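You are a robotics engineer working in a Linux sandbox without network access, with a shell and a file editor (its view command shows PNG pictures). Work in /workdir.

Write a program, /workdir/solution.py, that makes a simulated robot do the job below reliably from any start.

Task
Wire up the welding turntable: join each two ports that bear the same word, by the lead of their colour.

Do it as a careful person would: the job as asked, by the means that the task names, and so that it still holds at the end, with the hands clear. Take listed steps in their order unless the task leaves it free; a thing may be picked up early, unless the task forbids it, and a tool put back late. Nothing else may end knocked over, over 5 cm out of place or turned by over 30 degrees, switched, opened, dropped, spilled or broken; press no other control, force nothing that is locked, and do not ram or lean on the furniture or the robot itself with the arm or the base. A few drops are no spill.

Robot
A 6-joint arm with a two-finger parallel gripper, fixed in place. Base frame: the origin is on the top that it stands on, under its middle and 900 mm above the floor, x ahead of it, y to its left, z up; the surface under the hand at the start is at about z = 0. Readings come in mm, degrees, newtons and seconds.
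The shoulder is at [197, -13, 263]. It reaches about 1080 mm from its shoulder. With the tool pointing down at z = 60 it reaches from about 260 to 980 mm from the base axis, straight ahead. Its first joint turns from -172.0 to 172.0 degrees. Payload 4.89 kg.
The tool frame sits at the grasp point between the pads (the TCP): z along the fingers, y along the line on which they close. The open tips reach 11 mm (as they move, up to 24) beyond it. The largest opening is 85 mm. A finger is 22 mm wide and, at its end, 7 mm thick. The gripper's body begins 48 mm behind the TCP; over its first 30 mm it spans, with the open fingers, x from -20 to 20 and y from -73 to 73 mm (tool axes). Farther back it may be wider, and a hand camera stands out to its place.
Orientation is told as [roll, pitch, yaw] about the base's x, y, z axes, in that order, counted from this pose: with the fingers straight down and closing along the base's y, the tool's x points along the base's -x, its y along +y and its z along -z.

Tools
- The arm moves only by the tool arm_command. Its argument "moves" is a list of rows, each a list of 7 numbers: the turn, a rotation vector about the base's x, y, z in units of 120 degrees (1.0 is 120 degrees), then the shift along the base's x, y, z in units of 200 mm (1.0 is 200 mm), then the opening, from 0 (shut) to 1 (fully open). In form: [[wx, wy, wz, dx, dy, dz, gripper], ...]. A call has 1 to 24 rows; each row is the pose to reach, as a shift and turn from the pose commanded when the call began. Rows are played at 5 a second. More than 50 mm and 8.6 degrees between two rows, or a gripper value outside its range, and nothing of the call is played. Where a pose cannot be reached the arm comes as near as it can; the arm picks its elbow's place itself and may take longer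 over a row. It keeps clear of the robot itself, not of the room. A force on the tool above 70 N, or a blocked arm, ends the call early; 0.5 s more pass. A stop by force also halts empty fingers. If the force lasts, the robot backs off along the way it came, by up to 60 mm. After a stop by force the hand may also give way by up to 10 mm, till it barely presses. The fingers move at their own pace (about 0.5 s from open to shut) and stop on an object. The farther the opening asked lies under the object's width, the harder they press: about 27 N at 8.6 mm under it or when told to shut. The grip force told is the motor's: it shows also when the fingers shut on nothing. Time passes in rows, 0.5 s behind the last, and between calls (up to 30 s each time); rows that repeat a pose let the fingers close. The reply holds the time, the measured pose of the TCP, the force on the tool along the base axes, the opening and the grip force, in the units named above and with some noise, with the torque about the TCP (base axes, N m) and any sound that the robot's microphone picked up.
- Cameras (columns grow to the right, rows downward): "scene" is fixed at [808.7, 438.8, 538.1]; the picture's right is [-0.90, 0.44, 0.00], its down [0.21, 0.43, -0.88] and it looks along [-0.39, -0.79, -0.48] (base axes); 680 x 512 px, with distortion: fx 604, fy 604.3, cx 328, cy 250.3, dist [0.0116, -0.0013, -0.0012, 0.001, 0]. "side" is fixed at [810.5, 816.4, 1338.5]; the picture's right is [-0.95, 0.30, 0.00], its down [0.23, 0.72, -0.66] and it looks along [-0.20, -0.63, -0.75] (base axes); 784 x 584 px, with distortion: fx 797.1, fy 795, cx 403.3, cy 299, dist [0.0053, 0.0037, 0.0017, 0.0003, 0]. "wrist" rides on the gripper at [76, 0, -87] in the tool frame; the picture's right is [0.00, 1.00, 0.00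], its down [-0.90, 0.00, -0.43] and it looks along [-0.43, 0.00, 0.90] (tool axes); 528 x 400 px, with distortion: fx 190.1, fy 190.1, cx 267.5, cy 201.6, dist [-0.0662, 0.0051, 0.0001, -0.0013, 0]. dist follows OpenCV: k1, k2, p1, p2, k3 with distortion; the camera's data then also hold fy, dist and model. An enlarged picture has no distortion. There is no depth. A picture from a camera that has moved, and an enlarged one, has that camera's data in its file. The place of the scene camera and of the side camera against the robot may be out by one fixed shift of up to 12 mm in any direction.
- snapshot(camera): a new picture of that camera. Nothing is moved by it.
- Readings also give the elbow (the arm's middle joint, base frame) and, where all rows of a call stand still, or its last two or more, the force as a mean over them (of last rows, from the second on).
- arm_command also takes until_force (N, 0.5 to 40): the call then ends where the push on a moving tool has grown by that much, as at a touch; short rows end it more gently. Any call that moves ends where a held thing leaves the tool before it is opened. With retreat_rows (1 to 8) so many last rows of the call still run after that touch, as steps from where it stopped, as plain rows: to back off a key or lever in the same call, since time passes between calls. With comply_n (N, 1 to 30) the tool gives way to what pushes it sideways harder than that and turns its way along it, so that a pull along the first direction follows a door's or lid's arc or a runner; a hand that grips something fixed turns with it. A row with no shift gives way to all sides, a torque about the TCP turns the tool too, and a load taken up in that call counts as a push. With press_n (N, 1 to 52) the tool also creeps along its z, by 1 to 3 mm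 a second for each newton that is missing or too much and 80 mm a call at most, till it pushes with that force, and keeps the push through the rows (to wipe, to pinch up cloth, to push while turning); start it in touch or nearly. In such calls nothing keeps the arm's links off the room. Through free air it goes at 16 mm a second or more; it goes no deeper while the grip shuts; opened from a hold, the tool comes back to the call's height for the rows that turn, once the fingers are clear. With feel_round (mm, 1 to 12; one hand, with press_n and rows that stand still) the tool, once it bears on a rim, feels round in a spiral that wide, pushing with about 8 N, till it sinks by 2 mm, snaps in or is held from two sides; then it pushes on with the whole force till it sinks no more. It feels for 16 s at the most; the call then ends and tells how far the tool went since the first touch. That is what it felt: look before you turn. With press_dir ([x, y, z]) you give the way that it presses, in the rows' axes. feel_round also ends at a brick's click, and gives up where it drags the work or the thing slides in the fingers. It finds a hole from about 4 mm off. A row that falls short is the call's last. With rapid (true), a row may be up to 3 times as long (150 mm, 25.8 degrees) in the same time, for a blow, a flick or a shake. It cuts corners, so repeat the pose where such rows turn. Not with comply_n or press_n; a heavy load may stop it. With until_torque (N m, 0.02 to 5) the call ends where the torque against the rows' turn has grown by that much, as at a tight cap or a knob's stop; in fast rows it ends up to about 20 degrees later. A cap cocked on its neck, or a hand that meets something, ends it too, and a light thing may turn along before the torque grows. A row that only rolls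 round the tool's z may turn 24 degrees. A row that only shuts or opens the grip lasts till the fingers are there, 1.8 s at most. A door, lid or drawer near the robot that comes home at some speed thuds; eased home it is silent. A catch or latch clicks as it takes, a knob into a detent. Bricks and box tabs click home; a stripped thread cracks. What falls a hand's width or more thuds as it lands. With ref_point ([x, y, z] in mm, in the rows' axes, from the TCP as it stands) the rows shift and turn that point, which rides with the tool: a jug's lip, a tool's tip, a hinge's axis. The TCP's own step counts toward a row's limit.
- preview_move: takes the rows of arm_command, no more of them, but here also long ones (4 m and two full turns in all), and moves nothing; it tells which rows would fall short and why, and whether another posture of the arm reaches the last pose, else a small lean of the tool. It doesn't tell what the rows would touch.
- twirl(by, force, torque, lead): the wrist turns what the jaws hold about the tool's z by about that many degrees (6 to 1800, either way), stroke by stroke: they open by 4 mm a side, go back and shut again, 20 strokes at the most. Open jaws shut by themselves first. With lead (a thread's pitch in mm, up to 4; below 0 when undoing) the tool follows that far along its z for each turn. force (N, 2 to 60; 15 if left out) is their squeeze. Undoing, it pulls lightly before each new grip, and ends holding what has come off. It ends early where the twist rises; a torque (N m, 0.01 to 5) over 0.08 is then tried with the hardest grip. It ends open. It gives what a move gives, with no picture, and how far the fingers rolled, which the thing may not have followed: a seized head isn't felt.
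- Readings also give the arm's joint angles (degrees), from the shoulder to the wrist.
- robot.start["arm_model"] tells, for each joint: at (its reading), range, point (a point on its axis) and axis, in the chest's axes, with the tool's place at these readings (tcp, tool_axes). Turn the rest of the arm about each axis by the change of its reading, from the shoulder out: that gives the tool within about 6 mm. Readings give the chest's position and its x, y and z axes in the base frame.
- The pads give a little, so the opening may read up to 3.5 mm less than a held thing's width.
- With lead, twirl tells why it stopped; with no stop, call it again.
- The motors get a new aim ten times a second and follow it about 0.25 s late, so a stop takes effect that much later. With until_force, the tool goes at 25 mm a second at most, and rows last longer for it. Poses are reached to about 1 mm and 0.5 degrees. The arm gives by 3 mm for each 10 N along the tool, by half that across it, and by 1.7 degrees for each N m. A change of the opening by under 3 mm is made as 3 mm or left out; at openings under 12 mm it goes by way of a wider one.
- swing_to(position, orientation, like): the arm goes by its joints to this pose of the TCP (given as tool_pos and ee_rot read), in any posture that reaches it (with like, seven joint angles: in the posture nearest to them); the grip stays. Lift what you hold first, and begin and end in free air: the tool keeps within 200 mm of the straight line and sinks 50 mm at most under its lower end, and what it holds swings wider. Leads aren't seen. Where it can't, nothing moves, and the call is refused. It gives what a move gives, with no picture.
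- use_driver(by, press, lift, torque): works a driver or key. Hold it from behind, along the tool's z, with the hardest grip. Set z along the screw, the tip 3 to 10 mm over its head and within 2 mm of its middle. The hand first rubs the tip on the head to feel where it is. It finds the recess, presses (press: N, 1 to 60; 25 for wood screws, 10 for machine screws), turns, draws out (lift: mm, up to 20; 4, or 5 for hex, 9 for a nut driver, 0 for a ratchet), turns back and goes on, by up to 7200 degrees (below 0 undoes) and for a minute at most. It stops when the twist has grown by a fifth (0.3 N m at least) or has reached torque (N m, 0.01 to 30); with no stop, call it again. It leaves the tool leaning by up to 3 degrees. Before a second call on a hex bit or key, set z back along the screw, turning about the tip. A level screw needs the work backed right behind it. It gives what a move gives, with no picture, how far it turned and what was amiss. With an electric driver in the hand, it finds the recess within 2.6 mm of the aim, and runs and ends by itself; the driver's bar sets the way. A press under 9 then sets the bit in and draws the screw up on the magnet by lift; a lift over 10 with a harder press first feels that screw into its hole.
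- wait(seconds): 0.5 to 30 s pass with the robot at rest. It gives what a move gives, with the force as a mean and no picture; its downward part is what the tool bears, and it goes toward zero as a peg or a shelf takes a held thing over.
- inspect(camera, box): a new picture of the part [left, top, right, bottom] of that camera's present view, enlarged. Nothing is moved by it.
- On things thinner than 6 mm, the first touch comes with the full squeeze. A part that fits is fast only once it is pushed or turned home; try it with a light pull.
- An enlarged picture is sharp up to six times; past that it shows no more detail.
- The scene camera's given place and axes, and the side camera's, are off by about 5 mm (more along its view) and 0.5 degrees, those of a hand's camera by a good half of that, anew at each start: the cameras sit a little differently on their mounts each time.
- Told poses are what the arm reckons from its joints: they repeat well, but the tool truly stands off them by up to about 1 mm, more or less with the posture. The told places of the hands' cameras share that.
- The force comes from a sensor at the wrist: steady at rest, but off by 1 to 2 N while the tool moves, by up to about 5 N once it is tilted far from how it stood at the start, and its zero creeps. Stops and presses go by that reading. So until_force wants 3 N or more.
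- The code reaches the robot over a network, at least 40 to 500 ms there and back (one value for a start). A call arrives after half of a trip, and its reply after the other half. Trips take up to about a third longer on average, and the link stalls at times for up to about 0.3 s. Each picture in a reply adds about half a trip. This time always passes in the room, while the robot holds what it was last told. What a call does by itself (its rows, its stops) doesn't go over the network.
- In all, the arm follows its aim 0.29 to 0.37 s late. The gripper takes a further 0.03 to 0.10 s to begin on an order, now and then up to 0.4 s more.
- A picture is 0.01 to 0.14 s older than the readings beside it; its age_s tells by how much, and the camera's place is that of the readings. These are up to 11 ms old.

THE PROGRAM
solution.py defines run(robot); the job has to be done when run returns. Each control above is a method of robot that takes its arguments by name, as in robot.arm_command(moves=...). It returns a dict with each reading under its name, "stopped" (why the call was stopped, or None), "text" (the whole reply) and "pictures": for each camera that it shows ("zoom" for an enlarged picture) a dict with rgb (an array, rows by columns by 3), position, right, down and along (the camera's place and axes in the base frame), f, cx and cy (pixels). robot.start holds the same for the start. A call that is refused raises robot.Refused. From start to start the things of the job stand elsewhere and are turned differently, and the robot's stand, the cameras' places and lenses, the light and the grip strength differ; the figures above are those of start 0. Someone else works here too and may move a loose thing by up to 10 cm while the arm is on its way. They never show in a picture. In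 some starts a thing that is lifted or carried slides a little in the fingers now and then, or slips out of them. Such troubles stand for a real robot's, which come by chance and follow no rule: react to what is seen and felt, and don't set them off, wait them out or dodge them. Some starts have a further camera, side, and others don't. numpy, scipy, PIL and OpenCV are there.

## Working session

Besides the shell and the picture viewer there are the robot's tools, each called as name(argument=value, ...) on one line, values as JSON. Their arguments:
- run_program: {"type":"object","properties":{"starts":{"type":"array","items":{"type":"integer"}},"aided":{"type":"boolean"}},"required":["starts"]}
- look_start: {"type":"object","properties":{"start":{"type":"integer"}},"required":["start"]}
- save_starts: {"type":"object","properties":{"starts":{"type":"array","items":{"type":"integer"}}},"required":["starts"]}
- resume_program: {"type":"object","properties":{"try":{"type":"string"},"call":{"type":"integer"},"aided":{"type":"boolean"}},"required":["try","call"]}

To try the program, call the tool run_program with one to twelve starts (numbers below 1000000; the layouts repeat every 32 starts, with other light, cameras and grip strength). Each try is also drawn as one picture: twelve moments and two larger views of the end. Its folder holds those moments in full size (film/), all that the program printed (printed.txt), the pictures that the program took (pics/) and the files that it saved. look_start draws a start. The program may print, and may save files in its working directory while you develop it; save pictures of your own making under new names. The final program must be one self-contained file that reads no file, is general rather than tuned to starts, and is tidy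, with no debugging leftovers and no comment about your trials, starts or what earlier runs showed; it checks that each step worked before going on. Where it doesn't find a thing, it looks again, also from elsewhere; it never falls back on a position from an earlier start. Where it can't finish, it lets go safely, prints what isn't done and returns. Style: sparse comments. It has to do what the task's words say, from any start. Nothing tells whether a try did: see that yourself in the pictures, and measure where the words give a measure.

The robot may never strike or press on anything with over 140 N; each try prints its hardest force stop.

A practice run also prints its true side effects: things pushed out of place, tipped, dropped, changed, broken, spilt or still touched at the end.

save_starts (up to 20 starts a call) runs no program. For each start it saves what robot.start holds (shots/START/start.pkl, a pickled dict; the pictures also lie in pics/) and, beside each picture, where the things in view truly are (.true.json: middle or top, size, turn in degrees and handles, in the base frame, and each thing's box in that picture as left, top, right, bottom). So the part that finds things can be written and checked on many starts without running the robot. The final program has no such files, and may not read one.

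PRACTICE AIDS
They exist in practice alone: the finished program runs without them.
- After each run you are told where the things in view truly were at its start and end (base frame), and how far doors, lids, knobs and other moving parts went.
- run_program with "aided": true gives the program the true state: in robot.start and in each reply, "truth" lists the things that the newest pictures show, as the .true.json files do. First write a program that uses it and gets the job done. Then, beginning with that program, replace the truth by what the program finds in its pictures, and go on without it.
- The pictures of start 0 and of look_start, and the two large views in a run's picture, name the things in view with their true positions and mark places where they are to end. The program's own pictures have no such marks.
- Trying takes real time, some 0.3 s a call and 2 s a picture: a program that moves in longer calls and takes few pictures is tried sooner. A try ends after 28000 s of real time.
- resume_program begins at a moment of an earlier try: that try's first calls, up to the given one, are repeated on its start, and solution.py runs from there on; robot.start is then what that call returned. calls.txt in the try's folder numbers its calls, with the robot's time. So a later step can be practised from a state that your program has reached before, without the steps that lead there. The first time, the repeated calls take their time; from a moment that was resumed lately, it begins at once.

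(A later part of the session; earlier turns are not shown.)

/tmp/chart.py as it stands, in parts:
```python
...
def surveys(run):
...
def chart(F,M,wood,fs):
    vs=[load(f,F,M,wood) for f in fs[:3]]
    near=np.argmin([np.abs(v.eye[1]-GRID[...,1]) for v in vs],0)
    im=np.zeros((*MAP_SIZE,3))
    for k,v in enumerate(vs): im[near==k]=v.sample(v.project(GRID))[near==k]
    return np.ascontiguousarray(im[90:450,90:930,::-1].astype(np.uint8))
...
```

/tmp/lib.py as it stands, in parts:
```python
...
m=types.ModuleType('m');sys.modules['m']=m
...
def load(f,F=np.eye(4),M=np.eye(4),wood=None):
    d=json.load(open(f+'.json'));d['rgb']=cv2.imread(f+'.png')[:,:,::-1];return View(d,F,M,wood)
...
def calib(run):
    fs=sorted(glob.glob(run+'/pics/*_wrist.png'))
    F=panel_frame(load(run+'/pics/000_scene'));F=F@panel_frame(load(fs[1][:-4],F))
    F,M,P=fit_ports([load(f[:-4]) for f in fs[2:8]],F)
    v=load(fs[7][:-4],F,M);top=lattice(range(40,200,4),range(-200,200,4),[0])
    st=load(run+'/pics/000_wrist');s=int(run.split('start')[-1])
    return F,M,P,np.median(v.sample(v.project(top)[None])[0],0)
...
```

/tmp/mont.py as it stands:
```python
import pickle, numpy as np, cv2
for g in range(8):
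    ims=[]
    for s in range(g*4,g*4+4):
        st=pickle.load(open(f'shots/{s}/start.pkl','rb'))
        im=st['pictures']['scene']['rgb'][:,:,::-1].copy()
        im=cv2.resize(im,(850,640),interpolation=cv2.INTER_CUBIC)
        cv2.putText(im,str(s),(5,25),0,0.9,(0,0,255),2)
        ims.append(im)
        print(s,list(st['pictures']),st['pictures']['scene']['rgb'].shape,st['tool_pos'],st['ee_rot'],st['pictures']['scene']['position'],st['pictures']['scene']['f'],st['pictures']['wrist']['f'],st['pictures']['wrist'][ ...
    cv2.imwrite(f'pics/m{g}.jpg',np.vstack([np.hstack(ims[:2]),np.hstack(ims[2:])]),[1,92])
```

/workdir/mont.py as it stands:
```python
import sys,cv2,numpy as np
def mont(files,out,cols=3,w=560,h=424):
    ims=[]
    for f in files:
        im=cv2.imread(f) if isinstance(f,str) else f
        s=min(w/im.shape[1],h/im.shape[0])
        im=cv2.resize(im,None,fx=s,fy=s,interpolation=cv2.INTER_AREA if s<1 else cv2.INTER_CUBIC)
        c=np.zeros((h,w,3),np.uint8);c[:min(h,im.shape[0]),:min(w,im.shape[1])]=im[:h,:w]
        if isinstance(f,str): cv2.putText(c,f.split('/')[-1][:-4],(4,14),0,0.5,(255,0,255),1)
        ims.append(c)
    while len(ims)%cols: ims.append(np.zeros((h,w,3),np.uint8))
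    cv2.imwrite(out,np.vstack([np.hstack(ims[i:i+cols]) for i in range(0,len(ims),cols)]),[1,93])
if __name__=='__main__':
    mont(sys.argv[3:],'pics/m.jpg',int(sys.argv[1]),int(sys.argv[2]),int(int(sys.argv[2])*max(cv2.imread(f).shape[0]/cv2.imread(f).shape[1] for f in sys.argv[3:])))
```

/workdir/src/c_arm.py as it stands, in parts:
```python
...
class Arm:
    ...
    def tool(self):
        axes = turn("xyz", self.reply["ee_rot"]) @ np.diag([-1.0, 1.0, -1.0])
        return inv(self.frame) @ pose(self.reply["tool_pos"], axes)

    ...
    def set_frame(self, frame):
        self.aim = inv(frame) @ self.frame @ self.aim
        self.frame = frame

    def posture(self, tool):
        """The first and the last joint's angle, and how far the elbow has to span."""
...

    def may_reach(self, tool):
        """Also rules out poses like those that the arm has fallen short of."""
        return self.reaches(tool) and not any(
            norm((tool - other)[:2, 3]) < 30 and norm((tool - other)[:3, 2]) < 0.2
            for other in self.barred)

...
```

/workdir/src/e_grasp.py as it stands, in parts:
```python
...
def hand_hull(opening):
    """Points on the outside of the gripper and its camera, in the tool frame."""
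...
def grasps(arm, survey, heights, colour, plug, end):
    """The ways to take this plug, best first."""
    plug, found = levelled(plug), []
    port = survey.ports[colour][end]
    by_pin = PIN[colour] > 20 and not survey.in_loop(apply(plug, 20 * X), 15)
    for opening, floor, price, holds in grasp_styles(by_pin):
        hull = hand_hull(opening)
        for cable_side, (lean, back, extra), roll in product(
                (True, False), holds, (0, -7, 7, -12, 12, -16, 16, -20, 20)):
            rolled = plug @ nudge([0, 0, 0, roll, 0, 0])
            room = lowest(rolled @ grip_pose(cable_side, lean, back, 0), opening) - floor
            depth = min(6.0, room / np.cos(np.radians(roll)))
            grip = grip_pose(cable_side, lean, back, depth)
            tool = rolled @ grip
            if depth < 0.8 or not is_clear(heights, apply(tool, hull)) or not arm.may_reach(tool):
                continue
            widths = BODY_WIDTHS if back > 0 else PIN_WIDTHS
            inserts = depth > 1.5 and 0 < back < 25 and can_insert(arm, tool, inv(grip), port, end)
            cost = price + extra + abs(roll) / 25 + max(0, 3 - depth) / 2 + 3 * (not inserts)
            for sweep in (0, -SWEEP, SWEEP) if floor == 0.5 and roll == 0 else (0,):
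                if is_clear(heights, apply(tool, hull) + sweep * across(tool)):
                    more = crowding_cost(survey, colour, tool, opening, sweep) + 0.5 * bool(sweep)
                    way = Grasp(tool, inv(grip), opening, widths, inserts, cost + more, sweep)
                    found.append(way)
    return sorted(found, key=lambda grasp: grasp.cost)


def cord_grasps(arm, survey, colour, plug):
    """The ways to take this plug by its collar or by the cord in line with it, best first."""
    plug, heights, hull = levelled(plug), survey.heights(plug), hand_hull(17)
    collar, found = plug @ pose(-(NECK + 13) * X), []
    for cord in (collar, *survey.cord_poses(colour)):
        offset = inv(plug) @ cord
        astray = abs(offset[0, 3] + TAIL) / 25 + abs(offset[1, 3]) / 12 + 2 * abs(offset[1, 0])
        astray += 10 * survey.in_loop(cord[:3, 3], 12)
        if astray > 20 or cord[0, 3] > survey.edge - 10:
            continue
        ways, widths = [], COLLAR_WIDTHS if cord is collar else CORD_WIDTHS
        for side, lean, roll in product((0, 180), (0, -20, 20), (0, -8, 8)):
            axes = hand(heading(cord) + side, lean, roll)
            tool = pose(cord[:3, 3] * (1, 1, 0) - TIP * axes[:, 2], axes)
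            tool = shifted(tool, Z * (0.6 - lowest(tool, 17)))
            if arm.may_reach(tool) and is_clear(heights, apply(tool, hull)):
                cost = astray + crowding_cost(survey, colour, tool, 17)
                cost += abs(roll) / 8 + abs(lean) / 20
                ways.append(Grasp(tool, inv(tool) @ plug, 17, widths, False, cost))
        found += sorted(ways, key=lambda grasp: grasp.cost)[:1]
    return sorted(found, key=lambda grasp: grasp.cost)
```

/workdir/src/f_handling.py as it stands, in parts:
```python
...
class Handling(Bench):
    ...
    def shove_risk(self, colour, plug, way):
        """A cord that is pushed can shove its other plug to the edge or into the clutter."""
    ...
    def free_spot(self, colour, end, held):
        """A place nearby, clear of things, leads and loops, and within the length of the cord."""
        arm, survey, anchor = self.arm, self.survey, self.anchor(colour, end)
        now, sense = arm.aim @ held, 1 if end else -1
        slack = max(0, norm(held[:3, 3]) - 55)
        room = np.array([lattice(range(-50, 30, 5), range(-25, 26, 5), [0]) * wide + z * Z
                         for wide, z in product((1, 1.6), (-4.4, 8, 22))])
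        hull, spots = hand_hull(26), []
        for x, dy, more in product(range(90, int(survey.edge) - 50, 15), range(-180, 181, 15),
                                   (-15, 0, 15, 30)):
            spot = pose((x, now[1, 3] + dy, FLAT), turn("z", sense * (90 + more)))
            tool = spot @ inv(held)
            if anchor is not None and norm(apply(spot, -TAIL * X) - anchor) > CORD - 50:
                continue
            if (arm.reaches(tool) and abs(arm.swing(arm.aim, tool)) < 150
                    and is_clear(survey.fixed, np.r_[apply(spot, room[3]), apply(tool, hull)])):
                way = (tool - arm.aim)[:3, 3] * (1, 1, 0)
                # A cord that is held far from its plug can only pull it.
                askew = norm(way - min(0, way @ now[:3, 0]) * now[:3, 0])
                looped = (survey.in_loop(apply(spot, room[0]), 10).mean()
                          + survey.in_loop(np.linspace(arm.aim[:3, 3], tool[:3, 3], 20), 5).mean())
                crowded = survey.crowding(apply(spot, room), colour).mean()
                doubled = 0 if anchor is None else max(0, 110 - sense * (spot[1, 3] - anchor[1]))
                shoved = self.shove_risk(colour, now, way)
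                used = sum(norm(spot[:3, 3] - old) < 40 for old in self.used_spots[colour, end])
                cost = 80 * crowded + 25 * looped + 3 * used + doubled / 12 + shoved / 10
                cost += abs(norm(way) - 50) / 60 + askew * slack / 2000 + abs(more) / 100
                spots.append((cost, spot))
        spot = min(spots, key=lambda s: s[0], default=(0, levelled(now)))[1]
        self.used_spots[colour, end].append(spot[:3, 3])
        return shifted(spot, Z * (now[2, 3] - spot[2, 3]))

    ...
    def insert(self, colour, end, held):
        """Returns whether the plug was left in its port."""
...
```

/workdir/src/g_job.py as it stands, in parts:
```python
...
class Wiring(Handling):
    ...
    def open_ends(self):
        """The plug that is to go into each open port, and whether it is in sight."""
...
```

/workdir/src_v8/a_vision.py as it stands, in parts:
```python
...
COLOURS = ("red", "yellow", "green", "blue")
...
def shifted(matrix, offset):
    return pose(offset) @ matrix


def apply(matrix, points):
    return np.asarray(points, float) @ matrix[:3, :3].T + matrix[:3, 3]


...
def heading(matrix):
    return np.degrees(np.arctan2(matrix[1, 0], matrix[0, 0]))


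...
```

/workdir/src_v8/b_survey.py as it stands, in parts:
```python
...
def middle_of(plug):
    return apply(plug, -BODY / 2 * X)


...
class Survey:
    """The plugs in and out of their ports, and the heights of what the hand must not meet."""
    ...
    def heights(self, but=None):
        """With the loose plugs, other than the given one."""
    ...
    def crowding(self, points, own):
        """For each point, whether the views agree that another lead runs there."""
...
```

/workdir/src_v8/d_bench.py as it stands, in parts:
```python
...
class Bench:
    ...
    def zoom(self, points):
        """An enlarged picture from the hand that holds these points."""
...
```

View /workdir/pics/m.jpg

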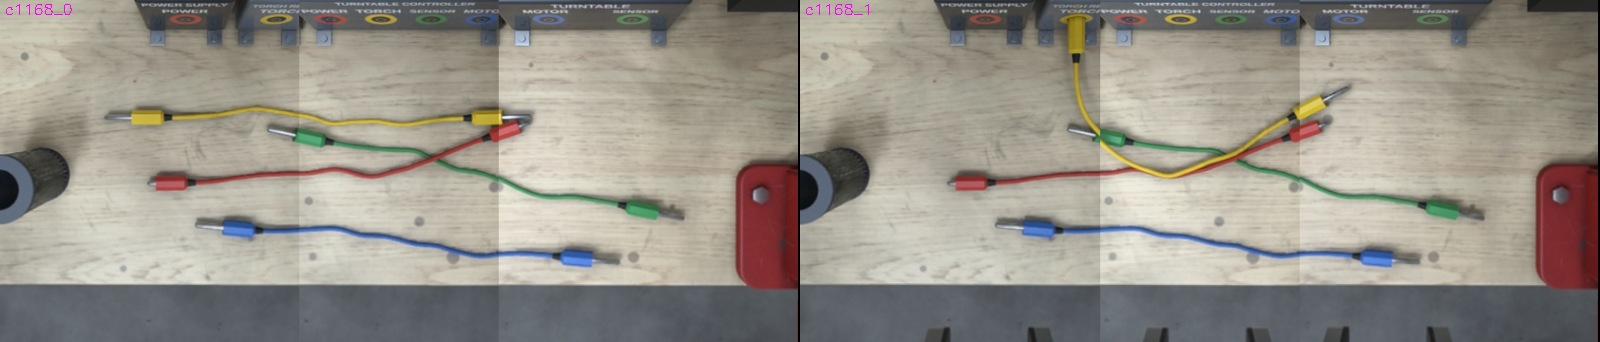

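```bash
cd /workdir; python3 - <<'P'
def sub(f,a,b):
    t=open(f).read(); assert t.count(a)==1,(f,a,t.count(a)); open(f,'w').write(t.replace(a,b))
sub('src/c_arm.py','''    def may_reach(self, tool):''','''    def cramp(self, tool):
        """A cost that grows as the last joint nears its stop."""
        return max(0, abs(self.posture(tool)[1]) - 115) / 50

    def may_reach(self, tool):''')
f='src/e_grasp.py'
sub(f,'''            cost = price + extra + abs(roll) / 25 + max(0, 3 - depth) / 2 + 3 * (not inserts)
''','''            cost = price + extra + abs(roll) / 25 + max(0, 3 - depth) / 2
            cost += 0 if inserts else 3 + arm.cramp(tool)
''')
sub(f,"cost += abs(roll) / 8 + abs(lean) / 20\n","cost += abs(roll) / 8 + abs(lean) / 20 + arm.cramp(tool)\n")
f='src/f_handling.py'
sub(f,'''        hull, spots = hand_hull(26), []
''','''        hull, spots = hand_hull(26), []
        others = [middle_of(plug) for c in COLOURS if c != colour for plug in survey.loose[c]]
        front = max(survey.edge - 85, now[0, 3], arm.aim[0, 3])
''')
sub(f,'''                crowded = survey.crowding(apply(spot, room), colour).mean()
''','''                crowded = survey.crowding(apply(spot, room), colour).mean()
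                crowded += 0.4 * sum(norm(middle_of(spot) - other) < 30 for other in others)
''')
sub(f,'''                shoved = self.shove_risk(colour, now, way)
''','''                shoved = self.shove_risk(colour, now, way)
                shoved += 2 * max(0, x - front, tool[0, 3] - front)
''')
P
python3 build.py; python3 /tmp/opt.py 038:1168:1,2 038:1175:2,3 038:1160:1,2,6
cat > /tmp/spot.py <<'P'
exec(open('/tmp/chart.py').read().split("if __name__")[0])
class R:
    Refused=Exception
for a in sys.argv[1:]:
    r,s,k,c,e,how=a.split(':');e=int(e);run='runs/%s_start%s'%(r,s);F,M,wood,S=surveys(run);P=calib(run)[2]
    R.start=pickle.load(open('shots/%d/start.pkl'%(int(s)%32),'rb'));m.trace=lambda *a:None
    job=Wiring(R);job.arm.set_frame(F);job.ports=P
    job.survey=sv=Survey([load(f,F,M,wood) for f in S[int(k)]],P)
    plug=dict(job.open_ends())[c,e][0]
    g=(cord_grasps(job.arm,sv,c,plug) if how=='tug' else grasps(job.arm,sv,sv.heights(plug),c,plug,e))[0]
    job.arm.aim=shifted(g.tool,(12 if how=='tug' else 19)*Z);t=time.time()
    sp=job.free_spot(c,e,g.held)
    print(a,'plug',plug[:2,3].round(),round(heading(plug)),'tool',g.tool[:2,3].round(),'j7 %.0f'%job.arm.posture(g.tool)[1],'-> spot',sp[:2,3].round(),round(heading(sp)),'tool',(sp@inv(g.held))[:2,3].round(),'%.1fs'%(time.time()-t))
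P
python3 /tmp/spot.py 038:1168:1:yellow:1:g 038:1175:2:red:0:tug 038:1175:3:red:0:tug 038:1160:5:green:0:tug 038:1160:6:green:0:g 038:1181:4:green:0:tug 038:1167:3:green:0:tug 038:1168:5:green:0:tug 038:1168:8:red:1:tug 038:1155:4:yellow:1:g
```

```text
1653 lines
1168 1 r1 None tug6.3 | y1 6.2/o15/back-16/z1.4 tug8.1 | g0 7.0/o15/back-31/z1.4 tug0.3 (4.1s)
1168 2 r1 10.2/o23/back27/z6.2 tug7.5 | y1 3.0/o29/back14/z0.8 tug11.6 | g0 6.5/o15/back-24/z1.4 tug2.1 (4.5s)
1175 2 r0 9.6/o23/back7/z1.4 tug4.0 | g1 3.0/o23/back18/z0.5 tug5.3 (3.7s)
1175 3 r0 3.8/o23/back18/z0.5 tug2.7 | g1 3.0/o23/back18/z0.5 tug7.1 (4.1s)
1160 1 y1 6.2/o23/back27/z1.4 tug8.9 | g1 5.3/o20/back7/z0.3 tug7.7 (4.4s)
1160 2 y1 5.5/o23/back21/z1.4 tug8.7 | g1 1.4/o20/back14/z0.3 tug7.5 (4.4s)
1160 6 g0 5.9/o23/back27/z0.5 tug1.9 (3.2s)
038:1168:1:yellow:1:g plug [ 77. 122.] 112 tool [ 71. 137.] j7 -9 -> spot [90. 32.] 75 tool [94. 47.] 0.6s
038:1175:2:red:0:tug plug [149. -71.] -88 tool [142.  34.] j7 14 -> spot [ 135. -176.] -120 tool [186. -84.] 1.2s
038:1175:3:red:0:tug plug [186. -73.] -96 tool [193.  23.] j7 20 -> spot [165.   2.] -105 tool [187.  96.] 1.3s
038:1160:5:green:0:tug plug [161. -81.] -68 tool [119.  34.] j7 -0 -> spot [105.  54.] -75 tool [ 78. 173.] 0.5s
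038:1160:6:green:0:g plug [ 38. -11.] -112 tool [54. 12.] j7 37 -> spot [90. 34.] -90 tool [90. 61.] 0.6s
038:1181:4:green:0:tug plug [149. -57.] -104 tool [161. -12.] j7 32 -> spot [120.  33.] -90 tool [120.  80.] 0.5s
038:1167:3:green:0:tug plug [155. -84.] -80 tool [126.  36.] j7 -9 -> spot [105.  51.] -90 tool [ 97. 174.] 0.4s
038:1168:5:green:0:tug plug [140. -52.] -100 tool [148.  -6.] j7 28 -> spot [150.  23.] -90 tool [150.  69.] 0.5s
038:1168:8:red:1:tug plug [77. 50.] 116 tool [97. 12.] j7 -16 -> spot [150.  35.] 75 tool [140.  -6.] 0.5s
038:1155:4:yellow:1:g plug [107. 154.] 104 tool [111. 147.] j7 1 -> spot [90. 49.] 90 tool [90. 42.] 0.5s
```

run_program(starts=[1207,1239,1200,1232,1192,1187,1202,1199])

```text
start 1207: the program ran to its end; ended at 904 s after 356 calls; force stops 0; side effects: none; picture: runs/039_start1207/film.png
truly, at the start (base frame, mm): red lead middle [390.0, 276.0, 3.0]; red plug middle [569.0, 276.0, 7.0], turned -90.0 degrees; red plug middle [211.0, 274.0, 7.0], turned -90.0 degrees; yellow lead middle [514.0, 189.0, 3.0]; yellow plug middle [703.0, 188.0, 7.0], turned -90.0 degrees; yellow plug middle [325.0, 191.0, 7.0], turned -90.0 degrees; blue lead middle [495.0, 353.0, 3.0]; blue plug middle [684.0, 360.0, 7.0], turned -88.0 degrees; blue plug middle [306.0, 345.0, 7.0], turned -88.0 degrees; green lead middle [533.0, 291.0, 3.0]; green plug middle [721.0, 315.0, 7.0], turned -83.0 degrees; green plug middle [346.0, 266.0, 8.0], turned -84.0 degrees; fresh filter middle [900.0, 283.0, 43.0], turned 180.0 degrees
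truly, at the end (base frame, mm): red lead middle [641.0, 226.0, 30.0]; red plug middle [745.0, 145.0, 40.0], turned -175.0 degrees; red plug middle [586.0, 144.0, 40.0], turned 2.0 degrees; yellow lead middle [586.0, 235.0, 24.0]; yellow plug middle [659.0, 134.0, 40.0], turned -179.0 degrees; yellow plug middle [538.0, 134.0, 40.0], turned 1.0 degrees; blue lead middle [396.0, 240.0, 26.0]; blue plug middle [442.0, 134.0, 40.0], turned 179.0 degrees; blue plug middle [360.0, 134.0, 40.0], turned 1.0 degrees; green lead middle [381.0, 224.0, 24.0]; green plug middle [490.0, 134.0, 40.0], turned -180.0 degrees; green plug middle [280.0, 134.0, 40.0], turned 1.0 degrees; vice jaw middle [80.0, 390.0, 70.0], slid to 0.0 (shut 0.0, open 80.0); vice screw bar middle [80.0, 465.0, 46.0], turned to -0.0 degrees (shut 0.0, open 200.0); right workbench drawer middle [321.0, 205.0, -122.0], slid to 0.0 (shut 0.0, open 415.0)
truly, parts that move: right workbench drawer slides from 0 (shut) to 415 (open) mm: 0 at the start, 0 to 0 on the way, 0 at the end; vice jaw slides from 0 (shut) to 80 (open) mm: 0 at the start, 0 to 0 on the way, 0 at the end; vice screw bar turns from 0 (shut) to 200 (open) degrees: -0 at the start, -0 to -0 on the way, -0 at the end; left workbench drawer slides from 0 (shut) to 415 (open) mm: 0 at the start, 0 to 0 on the way, 0 at the end
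setbacks {'r0': 1, 'g0': 3} presses 0 gaps -0.3265879962508485 0.32476580018990925

start 1239: the program ran to its end; ended at 862 s after 325 calls; force stops 0; side effects: none; picture: runs/039_start1239/film.png
truly, at the start (base frame, mm): red lead middle [390.0, 276.0, 3.0]; red plug middle [569.0, 276.0, 7.0], turned -90.0 degrees; red plug middle [211.0, 274.0, 7.0], turned -90.0 degrees; yellow lead middle [514.0, 189.0, 3.0]; yellow plug middle [703.0, 188.0, 7.0], turned -90.0 degrees; yellow plug middle [325.0, 191.0, 7.0], turned -90.0 degrees; blue lead middle [495.0, 353.0, 3.0]; blue plug middle [684.0, 360.0, 7.0], turned -88.0 degrees; blue plug middle [306.0, 345.0, 7.0], turned -88.0 degrees; green lead middle [533.0, 291.0, 3.0]; green plug middle [721.0, 315.0, 7.0], turned -83.0 degrees; green plug middle [346.0, 266.0, 8.0], turned -84.0 degrees; vice jaw middle [80.0, 390.0, 70.0], slid to 0.0 (shut 0.0, open 80.0); vice screw bar middle [80.0, 465.0, 46.0], turned to -0.0 degrees (shut 0.0, open 200.0)
truly, at the end (base frame, mm): red lead middle [651.0, 232.0, 30.0]; red plug middle [745.0, 144.0, 40.0], turned -178.0 degrees; red plug middle [586.0, 144.0, 40.0], turned 180.0 degrees; yellow lead middle [591.0, 238.0, 24.0]; yellow plug middle [659.0, 134.0, 40.0], turned -179.0 degrees; yellow plug middle [538.0, 134.0, 40.0], turned 1.0 degrees; blue lead middle [396.0, 240.0, 25.0]; blue plug middle [442.0, 134.0, 40.0], turned -179.0 degrees; blue plug middle [360.0, 134.0, 40.0], turned 1.0 degrees; green lead middle [384.0, 225.0, 24.0]; green plug middle [490.0, 134.0, 40.0], turned -180.0 degrees; green plug middle [280.0, 134.0, 40.0], turned 0.0 degrees; vice jaw middle [80.0, 390.0, 70.0], slid to 0.0 (shut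 0.0, open 80.0); vice screw bar middle [80.0, 465.0, 46.0], turned to -0.0 degrees (shut 0.0, open 200.0); right workbench drawer middle [321.0, 205.0, -122.0], slid to 0.0 (shut 0.0, open 415.0)
truly, parts that move: vice jaw slides from 0 (shut) to 80 (open) mm: 0 at the start, 0 to 0 on the way, 0 at the end; vice screw bar turns from 0 (shut) to 200 (open) degrees: -0 at the start, -0 to -0 on the way, -0 at the end; right workbench drawer slides from 0 (shut) to 415 (open) mm: 0 at the start, 0 to 0 on the way, 0 at the end; left workbench drawer slides from 0 (shut) to 415 (open) mm: 0 at the start, 0 to 0 on the way, 0 at the end
setbacks {'r0': 1, 'g0': 1} presses 0 gaps -0.24697282015866828 0.32039809627648935

start 1200: the program ran to its end; ended at 828 s after 343 calls; force stops 0; side effects: none; picture: runs/039_start1200/film.png
truly, at the start (base frame, mm): red lead middle [533.0, 276.0, 5.0]; red plug middle [711.0, 291.0, 7.0], turned -89.0 degrees; red plug middle [360.0, 236.0, 8.0], turned -76.0 degrees; yellow lead middle [557.0, 222.0, 3.0]; yellow plug middle [746.0, 221.0, 7.0], turned -90.0 degrees; yellow plug middle [368.0, 221.0, 7.0], turned -88.0 degrees; blue lead middle [462.0, 354.0, 3.0]; blue plug middle [651.0, 338.0, 7.0], turned -95.0 degrees; blue plug middle [274.0, 370.0, 7.0], turned -95.0 degrees; green lead middle [391.0, 281.0, 3.0]; green plug middle [575.0, 241.0, 7.0], turned -102.0 degrees; green plug middle [206.0, 320.0, 7.0], turned -102.0 degrees; hammer middle [350.0, -120.0, 16.0], turned 0.0 degrees
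truly, at the end (base frame, mm): red lead middle [610.0, 235.0, 28.0]; red plug middle [696.0, 144.0, 40.0], turned -179.0 degrees; red plug middle [536.0, 144.0, 40.0], turned 0.0 degrees; yellow lead middle [541.0, 238.0, 25.0]; yellow plug middle [609.0, 134.0, 40.0], turned -180.0 degrees; yellow plug middle [488.0, 134.0, 40.0], turned 1.0 degrees; blue lead middle [346.0, 240.0, 28.0]; blue plug middle [392.0, 134.0, 40.0], turned 180.0 degrees; blue plug middle [310.0, 134.0, 40.0], turned 0.0 degrees; green lead middle [331.0, 225.0, 28.0]; green plug middle [440.0, 134.0, 40.0], turned -180.0 degrees; green plug middle [230.0, 134.0, 40.0], turned 1.0 degrees; vice jaw middle [30.0, 390.0, 70.0], slid to 0.0 (shut 0.0, open 80.0); vice screw bar middle [30.0, 465.0, 46.0], turned to -0.0 degrees (shut 0.0, open 200.0); right workbench drawer middle [271.0, 205.0, -122.0], slid to 0.0 (shut 0.0, open 415.0)
truly, parts that move: right workbench drawer slides from 0 (shut) to 415 (open) mm: 0 at the start, 0 to 0 on the way, 0 at the end; vice jaw slides from 0 (shut) to 80 (open) mm: 0 at the start, 0 to 0 on the way, 0 at the end; vice screw bar turns from 0 (shut) to 200 (open) degrees: -0 at the start, -0 to -0 on the way, -0 at the end; left workbench drawer slides from 0 (shut) to 415 (open) mm: 0 at the start, 0 to 0 on the way, 0 at the end
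setbacks {'r1': 1, 'y1': 1, 'g0': 1} presses 0 gaps -0.18446181343451806 0.0890087481877554

start 1232: the program ran to its end; ended at 818 s after 344 calls; force stops 0; side effects: none; picture: runs/039_start1232/film.png
truly, at the start (base frame, mm): red lead middle [533.0, 276.0, 5.0]; red plug middle [711.0, 291.0, 7.0], turned -89.0 degrees; red plug middle [360.0, 236.0, 8.0], turned -76.0 degrees; yellow lead middle [557.0, 222.0, 3.0]; yellow plug middle [746.0, 221.0, 7.0], turned -90.0 degrees; yellow plug middle [368.0, 221.0, 7.0], turned -88.0 degrees; blue lead middle [462.0, 354.0, 3.0]; blue plug middle [651.0, 338.0, 7.0], turned -95.0 degrees; blue plug middle [274.0, 370.0, 7.0], turned -95.0 degrees; green lead middle [391.0, 281.0, 3.0]; green plug middle [575.0, 241.0, 7.0], turned -102.0 degrees; green plug middle [206.0, 320.0, 7.0], turned -102.0 degrees
truly, at the end (base frame, mm): red lead middle [610.0, 235.0, 28.0]; red plug middle [696.0, 144.0, 40.0], turned -179.0 degrees; red plug middle [536.0, 144.0, 40.0], turned 0.0 degrees; yellow lead middle [542.0, 238.0, 25.0]; yellow plug middle [609.0, 134.0, 40.0], turned -180.0 degrees; yellow plug middle [488.0, 134.0, 40.0], turned 1.0 degrees; blue lead middle [345.0, 240.0, 28.0]; blue plug middle [392.0, 134.0, 40.0], turned 180.0 degrees; blue plug middle [310.0, 134.0, 40.0], turned 1.0 degrees; green lead middle [331.0, 225.0, 28.0]; green plug middle [440.0, 134.0, 40.0], turned -180.0 degrees; green plug middle [230.0, 134.0, 40.0], turned 0.0 degrees; vice jaw middle [30.0, 390.0, 70.0], slid to 0.0 (shut 0.0, open 80.0); vice screw bar middle [30.0, 465.0, 46.0], turned to -0.0 degrees (shut 0.0, open 200.0); right workbench drawer middle [271.0, 205.0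, -122.0], slid to 0.0 (shut 0.0, open 415.0)
truly, parts that move: right workbench drawer slides from 0 (shut) to 415 (open) mm: 0 at the start, 0 to 0 on the way, 0 at the end; left workbench drawer slides from 0 (shut) to 415 (open) mm: 0 at the start, 0 to 0 on the way, 0 at the end; vice jaw slides from 0 (shut) to 80 (open) mm: 0 at the start, 0 to 0 on the way, 0 at the end; vice screw bar turns from 0 (shut) to 200 (open) degrees: -0 at the start, -0 to -0 on the way, -0 at the end
setbacks {'r1': 1, 'y1': 1, 'g0': 1} presses 0 gaps -0.22329955371978372 0.10654691782161134

start 1192: the program ran to its end; ended at 918 s after 381 calls; force stops 0; side effects: none; picture: runs/039_start1192/film.png
truly, at the start (base frame, mm): red lead middle [345.0, 313.0, 3.0]; red plug middle [523.0, 307.0, 7.0], turned -92.0 degrees; red plug middle [166.0, 318.0, 7.0], turned -92.0 degrees; yellow lead middle [361.0, 197.0, 3.0]; yellow plug middle [546.0, 188.0, 7.0], turned -84.0 degrees; yellow plug middle [176.0, 233.0, 7.0], turned -99.0 degrees; blue lead middle [510.0, 346.0, 3.0]; blue plug middle [699.0, 334.0, 7.0], turned -94.0 degrees; blue plug middle [322.0, 359.0, 7.0], turned -94.0 degrees; green lead middle [451.0, 223.0, 5.0]; green plug middle [638.0, 222.0, 7.0], turned -101.0 degrees; green plug middle [276.0, 163.0, 8.0], turned -68.0 degrees
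truly, at the end (base frame, mm): red lead middle [610.0, 234.0, 28.0]; red plug middle [696.0, 144.0, 40.0], turned -179.0 degrees; red plug middle [536.0, 144.0, 40.0], turned 0.0 degrees; yellow lead middle [525.0, 231.0, 26.0]; yellow plug middle [609.0, 134.0, 40.0], turned -175.0 degrees; yellow plug middle [488.0, 134.0, 40.0], turned 0.0 degrees; blue lead middle [346.0, 240.0, 27.0]; blue plug middle [392.0, 134.0, 40.0], turned 180.0 degrees; blue plug middle [310.0, 134.0, 40.0], turned 0.0 degrees; green lead middle [327.0, 223.0, 26.0]; green plug middle [440.0, 134.0, 40.0], turned 180.0 degrees; green plug middle [230.0, 134.0, 40.0], turned 0.0 degrees; vice jaw middle [30.0, 390.0, 70.0], slid to 0.0 (shut 0.0, open 80.0); vice screw bar middle [30.0, 465.0, 46.0], turned to -0.0 degrees (shut 0.0, open 200.0); right workbench drawer middle [271.0, 205.0, -122.0], slid to 0.0 (shut 0.0, open 415.0)
truly, parts that move: right workbench drawer slides from 0 (shut) to 415 (open) mm: 0 at the start, 0 to 0 on the way, 0 at the end; vice jaw slides from 0 (shut) to 80 (open) mm: 0 at the start, 0 to 0 on the way, 0 at the end; vice screw bar turns from 0 (shut) to 200 (open) degrees: -0 at the start, -0 to -0 on the way, -0 at the end; left workbench drawer slides from 0 (shut) to 415 (open) mm: 0 at the start, 0 to 0 on the way, 0 at the end
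setbacks {'y1': 1, 'g0': 4} presses 0 gaps -0.09617777635294633 0.14629091044515413

start 1187: the program ran to its end; ended at 1008 s after 421 calls; force stops 0; side effects: none; picture: runs/039_start1187/film.png
truly, at the start (base frame, mm): red lead middle [591.0, -163.0, 3.0]; red plug middle [719.0, -288.0, 7.0], turned -134.0 degrees; red plug middle [463.0, -38.0, 7.0], turned -134.0 degrees; yellow lead middle [415.0, -172.0, 3.0]; yellow plug middle [531.0, -318.0, 7.0], turned -136.0 degrees; yellow plug middle [296.0, -27.0, 7.0], turned -134.0 degrees; blue lead middle [614.0, -103.0, 3.0]; blue plug middle [738.0, -245.0, 7.0], turned -139.0 degrees; blue plug middle [489.0, 39.0, 7.0], turned -139.0 degrees; green lead middle [509.0, -253.0, 5.0]; green plug middle [661.0, -366.0, 7.0], turned -126.0 degrees; green plug middle [352.0, -150.0, 8.0], turned -127.0 degrees; hammer middle [198.0, -368.0, 16.0], turned -45.0 degrees
truly, at the end (base frame, mm): red lead middle [633.0, -301.0, 31.0]; red plug middle [630.0, -425.0, 40.0], turned 136.0 degrees; red plug middle [516.0, -312.0, 40.0], turned -46.0 degrees; yellow lead middle [584.0, -249.0, 30.0]; yellow plug middle [561.0, -371.0, 40.0], turned 135.0 degrees; yellow plug middle [475.0, -285.0, 40.0], turned 136.0 degrees; blue lead middle [449.0, -109.0, 32.0]; blue plug middle [407.0, -218.0, 40.0], turned 135.0 degrees; blue plug middle [349.0, -160.0, 40.0], turned -44.0 degrees; green lead middle [427.0, -112.0, 26.0]; green plug middle [441.0, -252.0, 40.0], turned 135.0 degrees; green plug middle [293.0, -103.0, 40.0], turned 135.0 degrees; vice jaw middle [333.0, 220.0, 70.0], slid to 0.0 (shut 0.0, open 80.0); vice screw bar middle [385.0, 272.0, 46.0], turned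 to -0.0 degrees (shut 0.0, open 200.0); right workbench drawer middle [372.0, -82.0, -122.0], slid to 0.0 (shut 0.0, open 415.0)
truly, parts that move: right workbench drawer slides from 0 (shut) to 415 (open) mm: 0 at the start, 0 to 0 on the way, 0 at the end; left workbench drawer slides from 0 (shut) to 415 (open) mm: 0 at the start, 0 to 0 on the way, 0 at the end; vice jaw slides from 0 (shut) to 80 (open) mm: 0 at the start, 0 to 0 on the way, 0 at the end; vice screw bar turns from 0 (shut) to 200 (open) degrees: -0 at the start, -0 to -0 on the way, -0 at the end
setbacks {'y0': 2, 'y1': 2, 'g0': 2, 'g1': 1} presses 0 gaps -0.18942643080334917 0.23974888394542468

start 1202: the program ran to its end; ended at 935 s after 350 calls; force stops 0; side effects: none; picture: runs/039_start1202/film.png
truly, at the start (base frame, mm): red lead middle [497.0, 302.0, 3.0]; red plug middle [676.0, 303.0, 7.0], turned -90.0 degrees; red plug middle [318.0, 301.0, 7.0], turned -90.0 degrees; yellow lead middle [453.0, 192.0, 3.0]; yellow plug middle [642.0, 196.0, 7.0], turned -89.0 degrees; yellow plug middle [264.0, 188.0, 7.0], turned -89.0 degrees; blue lead middle [502.0, 354.0, 3.0]; blue plug middle [691.0, 364.0, 7.0], turned -87.0 degrees; blue plug middle [314.0, 345.0, 7.0], turned -87.0 degrees; green lead middle [349.0, 160.0, 3.0]; green plug middle [537.0, 145.0, 7.0], turned -95.0 degrees; green plug middle [160.0, 175.0, 7.0], turned -95.0 degrees
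truly, at the end (base frame, mm): red lead middle [610.0, 234.0, 28.0]; red plug middle [696.0, 144.0, 40.0], turned -179.0 degrees; red plug middle [536.0, 144.0, 40.0], turned 1.0 degrees; yellow lead middle [542.0, 238.0, 25.0]; yellow plug middle [609.0, 134.0, 40.0], turned -179.0 degrees; yellow plug middle [488.0, 134.0, 40.0], turned 0.0 degrees; blue lead middle [345.0, 241.0, 31.0]; blue plug middle [392.0, 134.0, 40.0], turned -180.0 degrees; blue plug middle [310.0, 134.0, 40.0], turned 0.0 degrees; green lead middle [337.0, 226.0, 30.0]; green plug middle [440.0, 134.0, 40.0], turned 180.0 degrees; green plug middle [230.0, 134.0, 40.0], turned -180.0 degrees; vice jaw middle [30.0, 390.0, 70.0], slid to 0.0 (shut 0.0, open 80.0); vice screw bar middle [30.0, 465.0, 46.0], turned to -0.0 degrees (shut 0.0, open 200.0); right workbench drawer middle [271.0, 205.0, -122.0], slid to 0.0 (shut 0.0, open 415.0)
truly, parts that move: right workbench drawer slides from 0 (shut) to 415 (open) mm: 0 at the start, 0 to 0 on the way, 0 at the end; vice jaw slides from 0 (shut) to 80 (open) mm: 0 at the start, 0 to 0 on the way, 0 at the end; vice screw bar turns from 0 (shut) to 200 (open) degrees: -0 at the start, -0 to -0 on the way, -0 at the end; left workbench drawer slides from 0 (shut) to 415 (open) mm: 0 at the start, 0 to 0 on the way, 0 at the end
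setbacks {'g0': 2, 'g1': 2} presses 0 gaps -0.14395294684894241 0.10669866118510629

start 1199: the program ran to its end; ended at 782 s after 336 calls; force stops 0; side effects: none; picture: runs/039_start1199/film.png
truly, at the start (base frame, mm): red lead middle [570.0, -152.0, 3.0]; red plug middle [694.0, -281.0, 7.0], turned -136.0 degrees; red plug middle [446.0, -24.0, 7.0], turned -136.0 degrees; yellow lead middle [423.0, -213.0, 5.0]; yellow plug middle [579.0, -312.0, 8.0], turned -119.0 degrees; yellow plug middle [282.0, -88.0, 8.0], turned -129.0 degrees; blue lead middle [552.0, -74.0, 3.0]; blue plug middle [682.0, -211.0, 7.0], turned -136.0 degrees; blue plug middle [421.0, 63.0, 7.0], turned -136.0 degrees; green lead middle [533.0, -320.0, 5.0]; green plug middle [685.0, -431.0, 7.0], turned -124.0 degrees; green plug middle [395.0, -191.0, 12.0], turned -128.0 degrees; vice jaw middle [332.0, 219.0, 70.0], slid to 0.0 (shut 0.0, open 80.0); vice screw bar middle [385.0, 272.0, 46.0], turned to -0.0 degrees (shut 0.0, open 200.0)
truly, at the end (base frame, mm): red lead middle [632.0, -301.0, 28.0]; red plug middle [629.0, -426.0, 40.0], turned 135.0 degrees; red plug middle [516.0, -313.0, 40.0], turned -45.0 degrees; yellow lead middle [577.0, -247.0, 22.0]; yellow plug middle [560.0, -371.0, 40.0], turned 136.0 degrees; yellow plug middle [475.0, -286.0, 40.0], turned -44.0 degrees; blue lead middle [449.0, -110.0, 28.0]; blue plug middle [407.0, -218.0, 40.0], turned 135.0 degrees; blue plug middle [349.0, -160.0, 40.0], turned -44.0 degrees; green lead middle [419.0, -108.0, 26.0]; green plug middle [441.0, -252.0, 40.0], turned 135.0 degrees; green plug middle [292.0, -103.0, 40.0], turned -44.0 degrees; vice jaw middle [332.0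, 219.0, 70.0], slid to 0.0 (shut 0.0, open 80.0); vice screw bar middle [385.0, 272.0, 46.0], turned to -0.0 degrees (shut 0.0, open 200.0); right workbench drawer middle [371.0, -83.0, -122.0], slid to 0.0 (shut 0.0, open 415.0)
truly, parts that move: vice jaw slides from 0 (shut) to 80 (open) mm: 0 at the start, 0 to 0 on the way, 0 at the end; vice screw bar turns from 0 (shut) to 200 (open) degrees: -0 at the start, -0 to -0 on the way, -0 at the end; right workbench drawer slides from 0 (shut) to 415 (open) mm: 0 at the start, 0 to 0 on the way, 0 at the end; left workbench drawer slides from 0 (shut) to 415 (open) mm: 0 at the start, 0 to 0 on the way, 0 at the end
setbacks {'g0': 2} presses 0 gaps -0.2645981715083297 0.20086516129890186
```

```bash
cd /workdir; ./sb.sh 039 1207 1239; ./sb.sh 039 1200 1232 1192 1187 1202 1199 | grep -v seats; grep "^seat red" runs/039_start1207/trace.txt; grep -B8 -A2 "pushed red" runs/039_start1207/trace.txt | cut -c1-170; ls runs/039_start1207/pics/*zoom.png | sort -V | tail -8; python3 - <<'P'
import glob,os,sys
sys.path.insert(0,'/workdir')
from mont import mont
fs=sorted(glob.glob('/workdir/runs/039_start1207/pics/*zoom.png'),key=lambda f:int(os.path.basename(f).split('_')[0]))
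mont([fs[-11],fs[-10],fs[-9],fs[-8],fs[-7],fs[-6]],'/workdir/pics/m.jpg',3,500,380)
P
```

```text
# 1207 0:y0 @61,-200/-90 | 1:y1 @83,137/116 | 2:tug r0 @143,30 c4 put135,-181 stop(185,-88,25) | 3:r0 @131,-186/-119 | 4:r1 @188,55/80 | 5:g1 @146,155/92 | 6:tug g0 @104,2 c5 put90,20 | 7:tug g0 @85,19 c1 put135,29 | 8:tug g0 @116,20 c2 put180,-6 | 9:g0 @178,-33/-85 | 10:b1 @217,209/92 | 11:b0 @234,-110/-72 round220
   seats r0:0.3/3/0.83 y0:-0.3/-0/0.64 r1:0.1/1/0.77 y1:0.2/0/0.83 g0:0.0/-0/0.81 b0:0.1/-0/0.82 b1:0.2/0/0.82 g1:0.2/0/0.82
# 1239 0:y0 @60,-196/-90 | 1:y1 @83,143/116 | 2:tug r0 @142,39 c4 put135,-176 stop(188,-79,25) | 3:r0 @134,-178/-116 | 4:r1 @189,61/81 c3 | 5:g1 @150,171/92 | 6:tug g0 @130,-2 c2 put150,20 | 7:g0 @162,-27/-108 back | 8:b1 @218,214/92 | 9:b0 @234,-105/-72 round220
   seats r0:-0.1/2/0.83 y0:-0.4/-0/0.61 r1:-0.2/0/0.84 y1:-0.2/0/0.82 g0:-0.2/-0/0.84 b0:-0.3/-0/0.83 b1:-0.1/0/0.83 g1:0.1/0/0.84
# 1200 0:y0 @94,-289/-90 | 1:y1 @77,122/117 c6 put90,77 | 2:y1 @96,79/117 | 3:r0 @163,-264/-89 | 4:r1 @133,74/99 c3 put90,51 | 5:r1 @91,52/115 round201 | 6:g1 @194,264/78 | 7:tug g0 @154,-10 c0 put165,20 | 8:g0 @148,19/-119 | 9:b1 @243,195/85 | 10:b0 @221,-112/-76 round211
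# 1232 0:y0 @94,-288/-90 | 1:y1 @75,124/117 c6 put90,79 | 2:y1 @96,79/117 | 3:r0 @164,-263/-89 | 4:r1 @132,75/99 c3 put90,52 | 5:r1 @90,52/116 round201 | 6:g1 @194,265/78 | 7:tug g0 @154,-9 c0 put165,21 | 8:g0 @152,16/-118 | 9:b1 @243,197/85 | 10:b0 @221,-112/-76 round211
# 1192 0:y0 @60,-90/-84 | 1:y1 @92,161/104 stop(109,144,26) blk stop(97,141,26) blk held?0.45 put90,26 stop(90,4,34) | 2:y1 @74,63/110 | 3:g1 @72,164/112 | 4:tug g0 @122,25 c3 put105,56 | 5:tug g0 @70,33 c0 put90,95 | 6:g0 @41,-8/-116 c5 back put135,90 | 7:r0 @192,-78/-85 | 8:r1 @212,41/76 | 9:b1 @231,146/86 | 10:b0 @226,-112/-74 | 11:tug g0 @143,34 c0 put180,18 | 12:g0 @180,16/-89
# 1187 0:roll stop(19,-77,32) | 1:roll stop(19,150,32) stop(53,150,36) | 2:y0 @36,-93/-94 c6 put120,-93 | 3:y0 @126,-95/-73 | 4:y1 @106,155/109 c4 put90,50 stop(90,43,28) | 5:y1 @81,55/134 c7 put90,-20 | 6:y1 @102,-11/145 | 7:g1 @109,87/111 | 8:tug g0 @131,32 c5 put90,28 | 9:g0 @42,-1/-129 c4 back put120,60 | 10:g0 @113,17/-120 | 11:r0 @176,-215/-99 | 12:r1 @193,52/82 | 13:b1 @245,202/86 | 14:b0 @228,-107/-74 round216
# 1202 0:y0 @68,-181/-89 | 1:y1 @87,145/115 | 2:g1 REACH REACH REACH | 3:roll stop(19,-61,32) | 4:g1 @69,312/85 c6 put90,267 | 5:g1 @91,268/90 | 6:tug g0 @116,20 c1 put120,35 | 7:g0 @97,40/-115 | 8:r0 @175,-225/-90 | 9:r1 @192,54/83 | 10:b1 @217,159/93 | 11:b0 @242,-98/-70 round227
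# 1199 0:y0 @63,-122/-68 | 1:y1 @42,143/123 | 2:g1 @103,40/114 | 3:tug g0 @118,44 c4 put120,51 | 4:tug g0 @61,25 c1 put90,86 | 5:g0 @44,-1/-112 c4 back | 6:r0 @164,-191/-91 | 7:r1 @190,52/83 | 8:b1 @214,267/89 | 9:b0 @209,-116/-79 round201
seat red 0 [-0.3 -0.2 -0.5] [-0.2 -1.   3.4] 0.83
seat red 1 [-0.1 -0.1 -0.5] [-0.1 -0.6  1.3] 0.77
   t326 [  33.1 -237.    58.7] az-0 [0. 8.] err [-0.2  0.3  0.4] F [ 0.1  0.6 -0.4] T [-0.05 -0.02  0.05] w 14.7 j7 95 {'until_force': 10} 
   t328 [  26.5 -236.9   58.8] az-0 [0. 8.] err [1.6 0.2 0.3] F [ 3.6  0.9 -0.2] T [ 0.01 -0.16  0.01] w 14.7 j7 95  
   t329 [  21.6 -236.9   58.8] az-0 [0. 8.] err [3.8 0.1 0.3] F [10.4 -0.7 -0.1] T [-0.04 -0.21  0.07] w 14.7 j7 94  
   t330 [  18.9 -237.1   58.8] az-0 [0. 8.] err [5.8 0.2 0.2] F [13.1  1.5  0.2] T [-0.   -0.28 -0.01] w 14.7 j7 94  
   t332 [  18.2 -237.    58.9] az-0 [0. 8.] err [6.1 0.2 0.2] F [14.4 -1.1 -0.9] T [-0.09 -0.35  0.07] w 14.7 j7 94  
   t333 [  16.8 -237.2   58.8] az-0 [0. 8.] err [3.6 0.3 0.2] F [9.5 1.4 0.3] T [-0.02 -0.11  0.03] w 14.7 j7 94  ['heard: snap']
   t334 [  15.4 -237.1   58.9] az-0 [0. 8.] err [4.8 0.2 0.1] F [12.4  1.6  0.3] T [ 0.01 -0.22  0.02] w 14.7 j7 94  
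   t336 [  20.2 -237.1   58.9] az-0 [0. 8.] err [ 0.1  0.2 -0.1] F [ 0.5  0.4 -0.3] T [-0.06 -0.03  0.06] w 14.7 j7 94  
pushed red True -0.2
   t338 [  20.2 -237.1   58.9] az-0 [0. 8.] err [ 0.1  0.2 -0.1] F [ 0.4  0.6 -0.1] T [-0.06  0.04  0.04] w 26.4 j7 94  
   t345 [  20.2 -237.   220. ] az-0 [0. 8.] err [-0.1 -0.1  0. ] F [-0.3  0.4 -0.4] T [-0.07 -0.06  0.  ] w 26.4 j7 94 {'until_force': 6} 
--
held [-0.1 -0.2 -0.2] [-0.3  0.1 -0.5] 0.87
   t405 [ 30.6 -77.   58.7] az-180 [-0. -8.] err [ 0.2  0.1 -0. ] F [ 0.   0.7 -0.2] T [-0.08 -0.06  0.03] w 14.7 j7 -84 {'until_force': 10} 
   t407 [ 24.2 -77.   58.7] az-180 [-0. -8.] err [ 1.7  0.4 -0.3] F [ 4.6  1.9 -1.3] T [-0.04 -0.19 -0.03] w 14.7 j7 -85  
   t409 [ 19.4 -77.   58.7] az-180 [-0. -8.] err [4.2 0.5 0.1] F [11.3  2.3  0. ] T [-0.   -0.26 -0.04] w 14.7 j7 -85  
   t410 [ 17.1 -76.8  58.8] az-180 [-0. -8.] err [ 5.3  0.2 -0.3] F [15.1  3.1  0.3] T [-0.03 -0.32 -0.05] w 14.7 j7 -85  
   t411 [ 15.9 -76.5  58.8] az-180 [-0. -8.] err [ 3.5  0.1 -0.4] F [ 8.9  1.1 -1. ] T [-0.05 -0.24  0.  ] w 14.7 j7 -86  ['heard: snap']
   t413 [ 14.4 -76.4  58.7] az-180 [-0. -8.] err [ 4.2 -0.1 -0. ] F [13.5  0.4 -0.4] T [-0.03 -0.25 -0.03] w 14.7 j7 -86  
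   t414 [ 18.6 -76.4  58.7] az-180 [-0. -8.] err [ 0.1 -0.2 -0.2] F [1.1 1.2 0. ] T [-0.06 -0.08 -0.01] w 14.7 j7 -85  
pushed red True 1.3
   t416 [ 18.6 -76.4  58.7] az-180 [-0. -8.] err [ 0.2 -0.2 -0.2] F [-0.5  0.5  0.3] T [-0.05 -0.1   0.01] w 25.5 j7 -85  
   t424 [ 18.6 -76.5 220. ] az-180 [-0. -8.] err [-0.2 -0.1 -0.2] F [-0.5  0.3 -0.4] T [-0.02 -0.09  0.  ] w 25.5 j7 -85 {'until_force': 6} 
runs/039_start1207/pics/390_zoom.png
runs/039_start1207/pics/392_zoom.png
runs/039_start1207/pics/394_zoom.png
runs/039_start1207/pics/397_zoom.png
runs/039_start1207/pics/399_zoom.png
runs/039_start1207/pics/401_zoom.png
runs/039_start1207/pics/403_zoom.png
runs/039_start1207/pics/405_zoom.png
```

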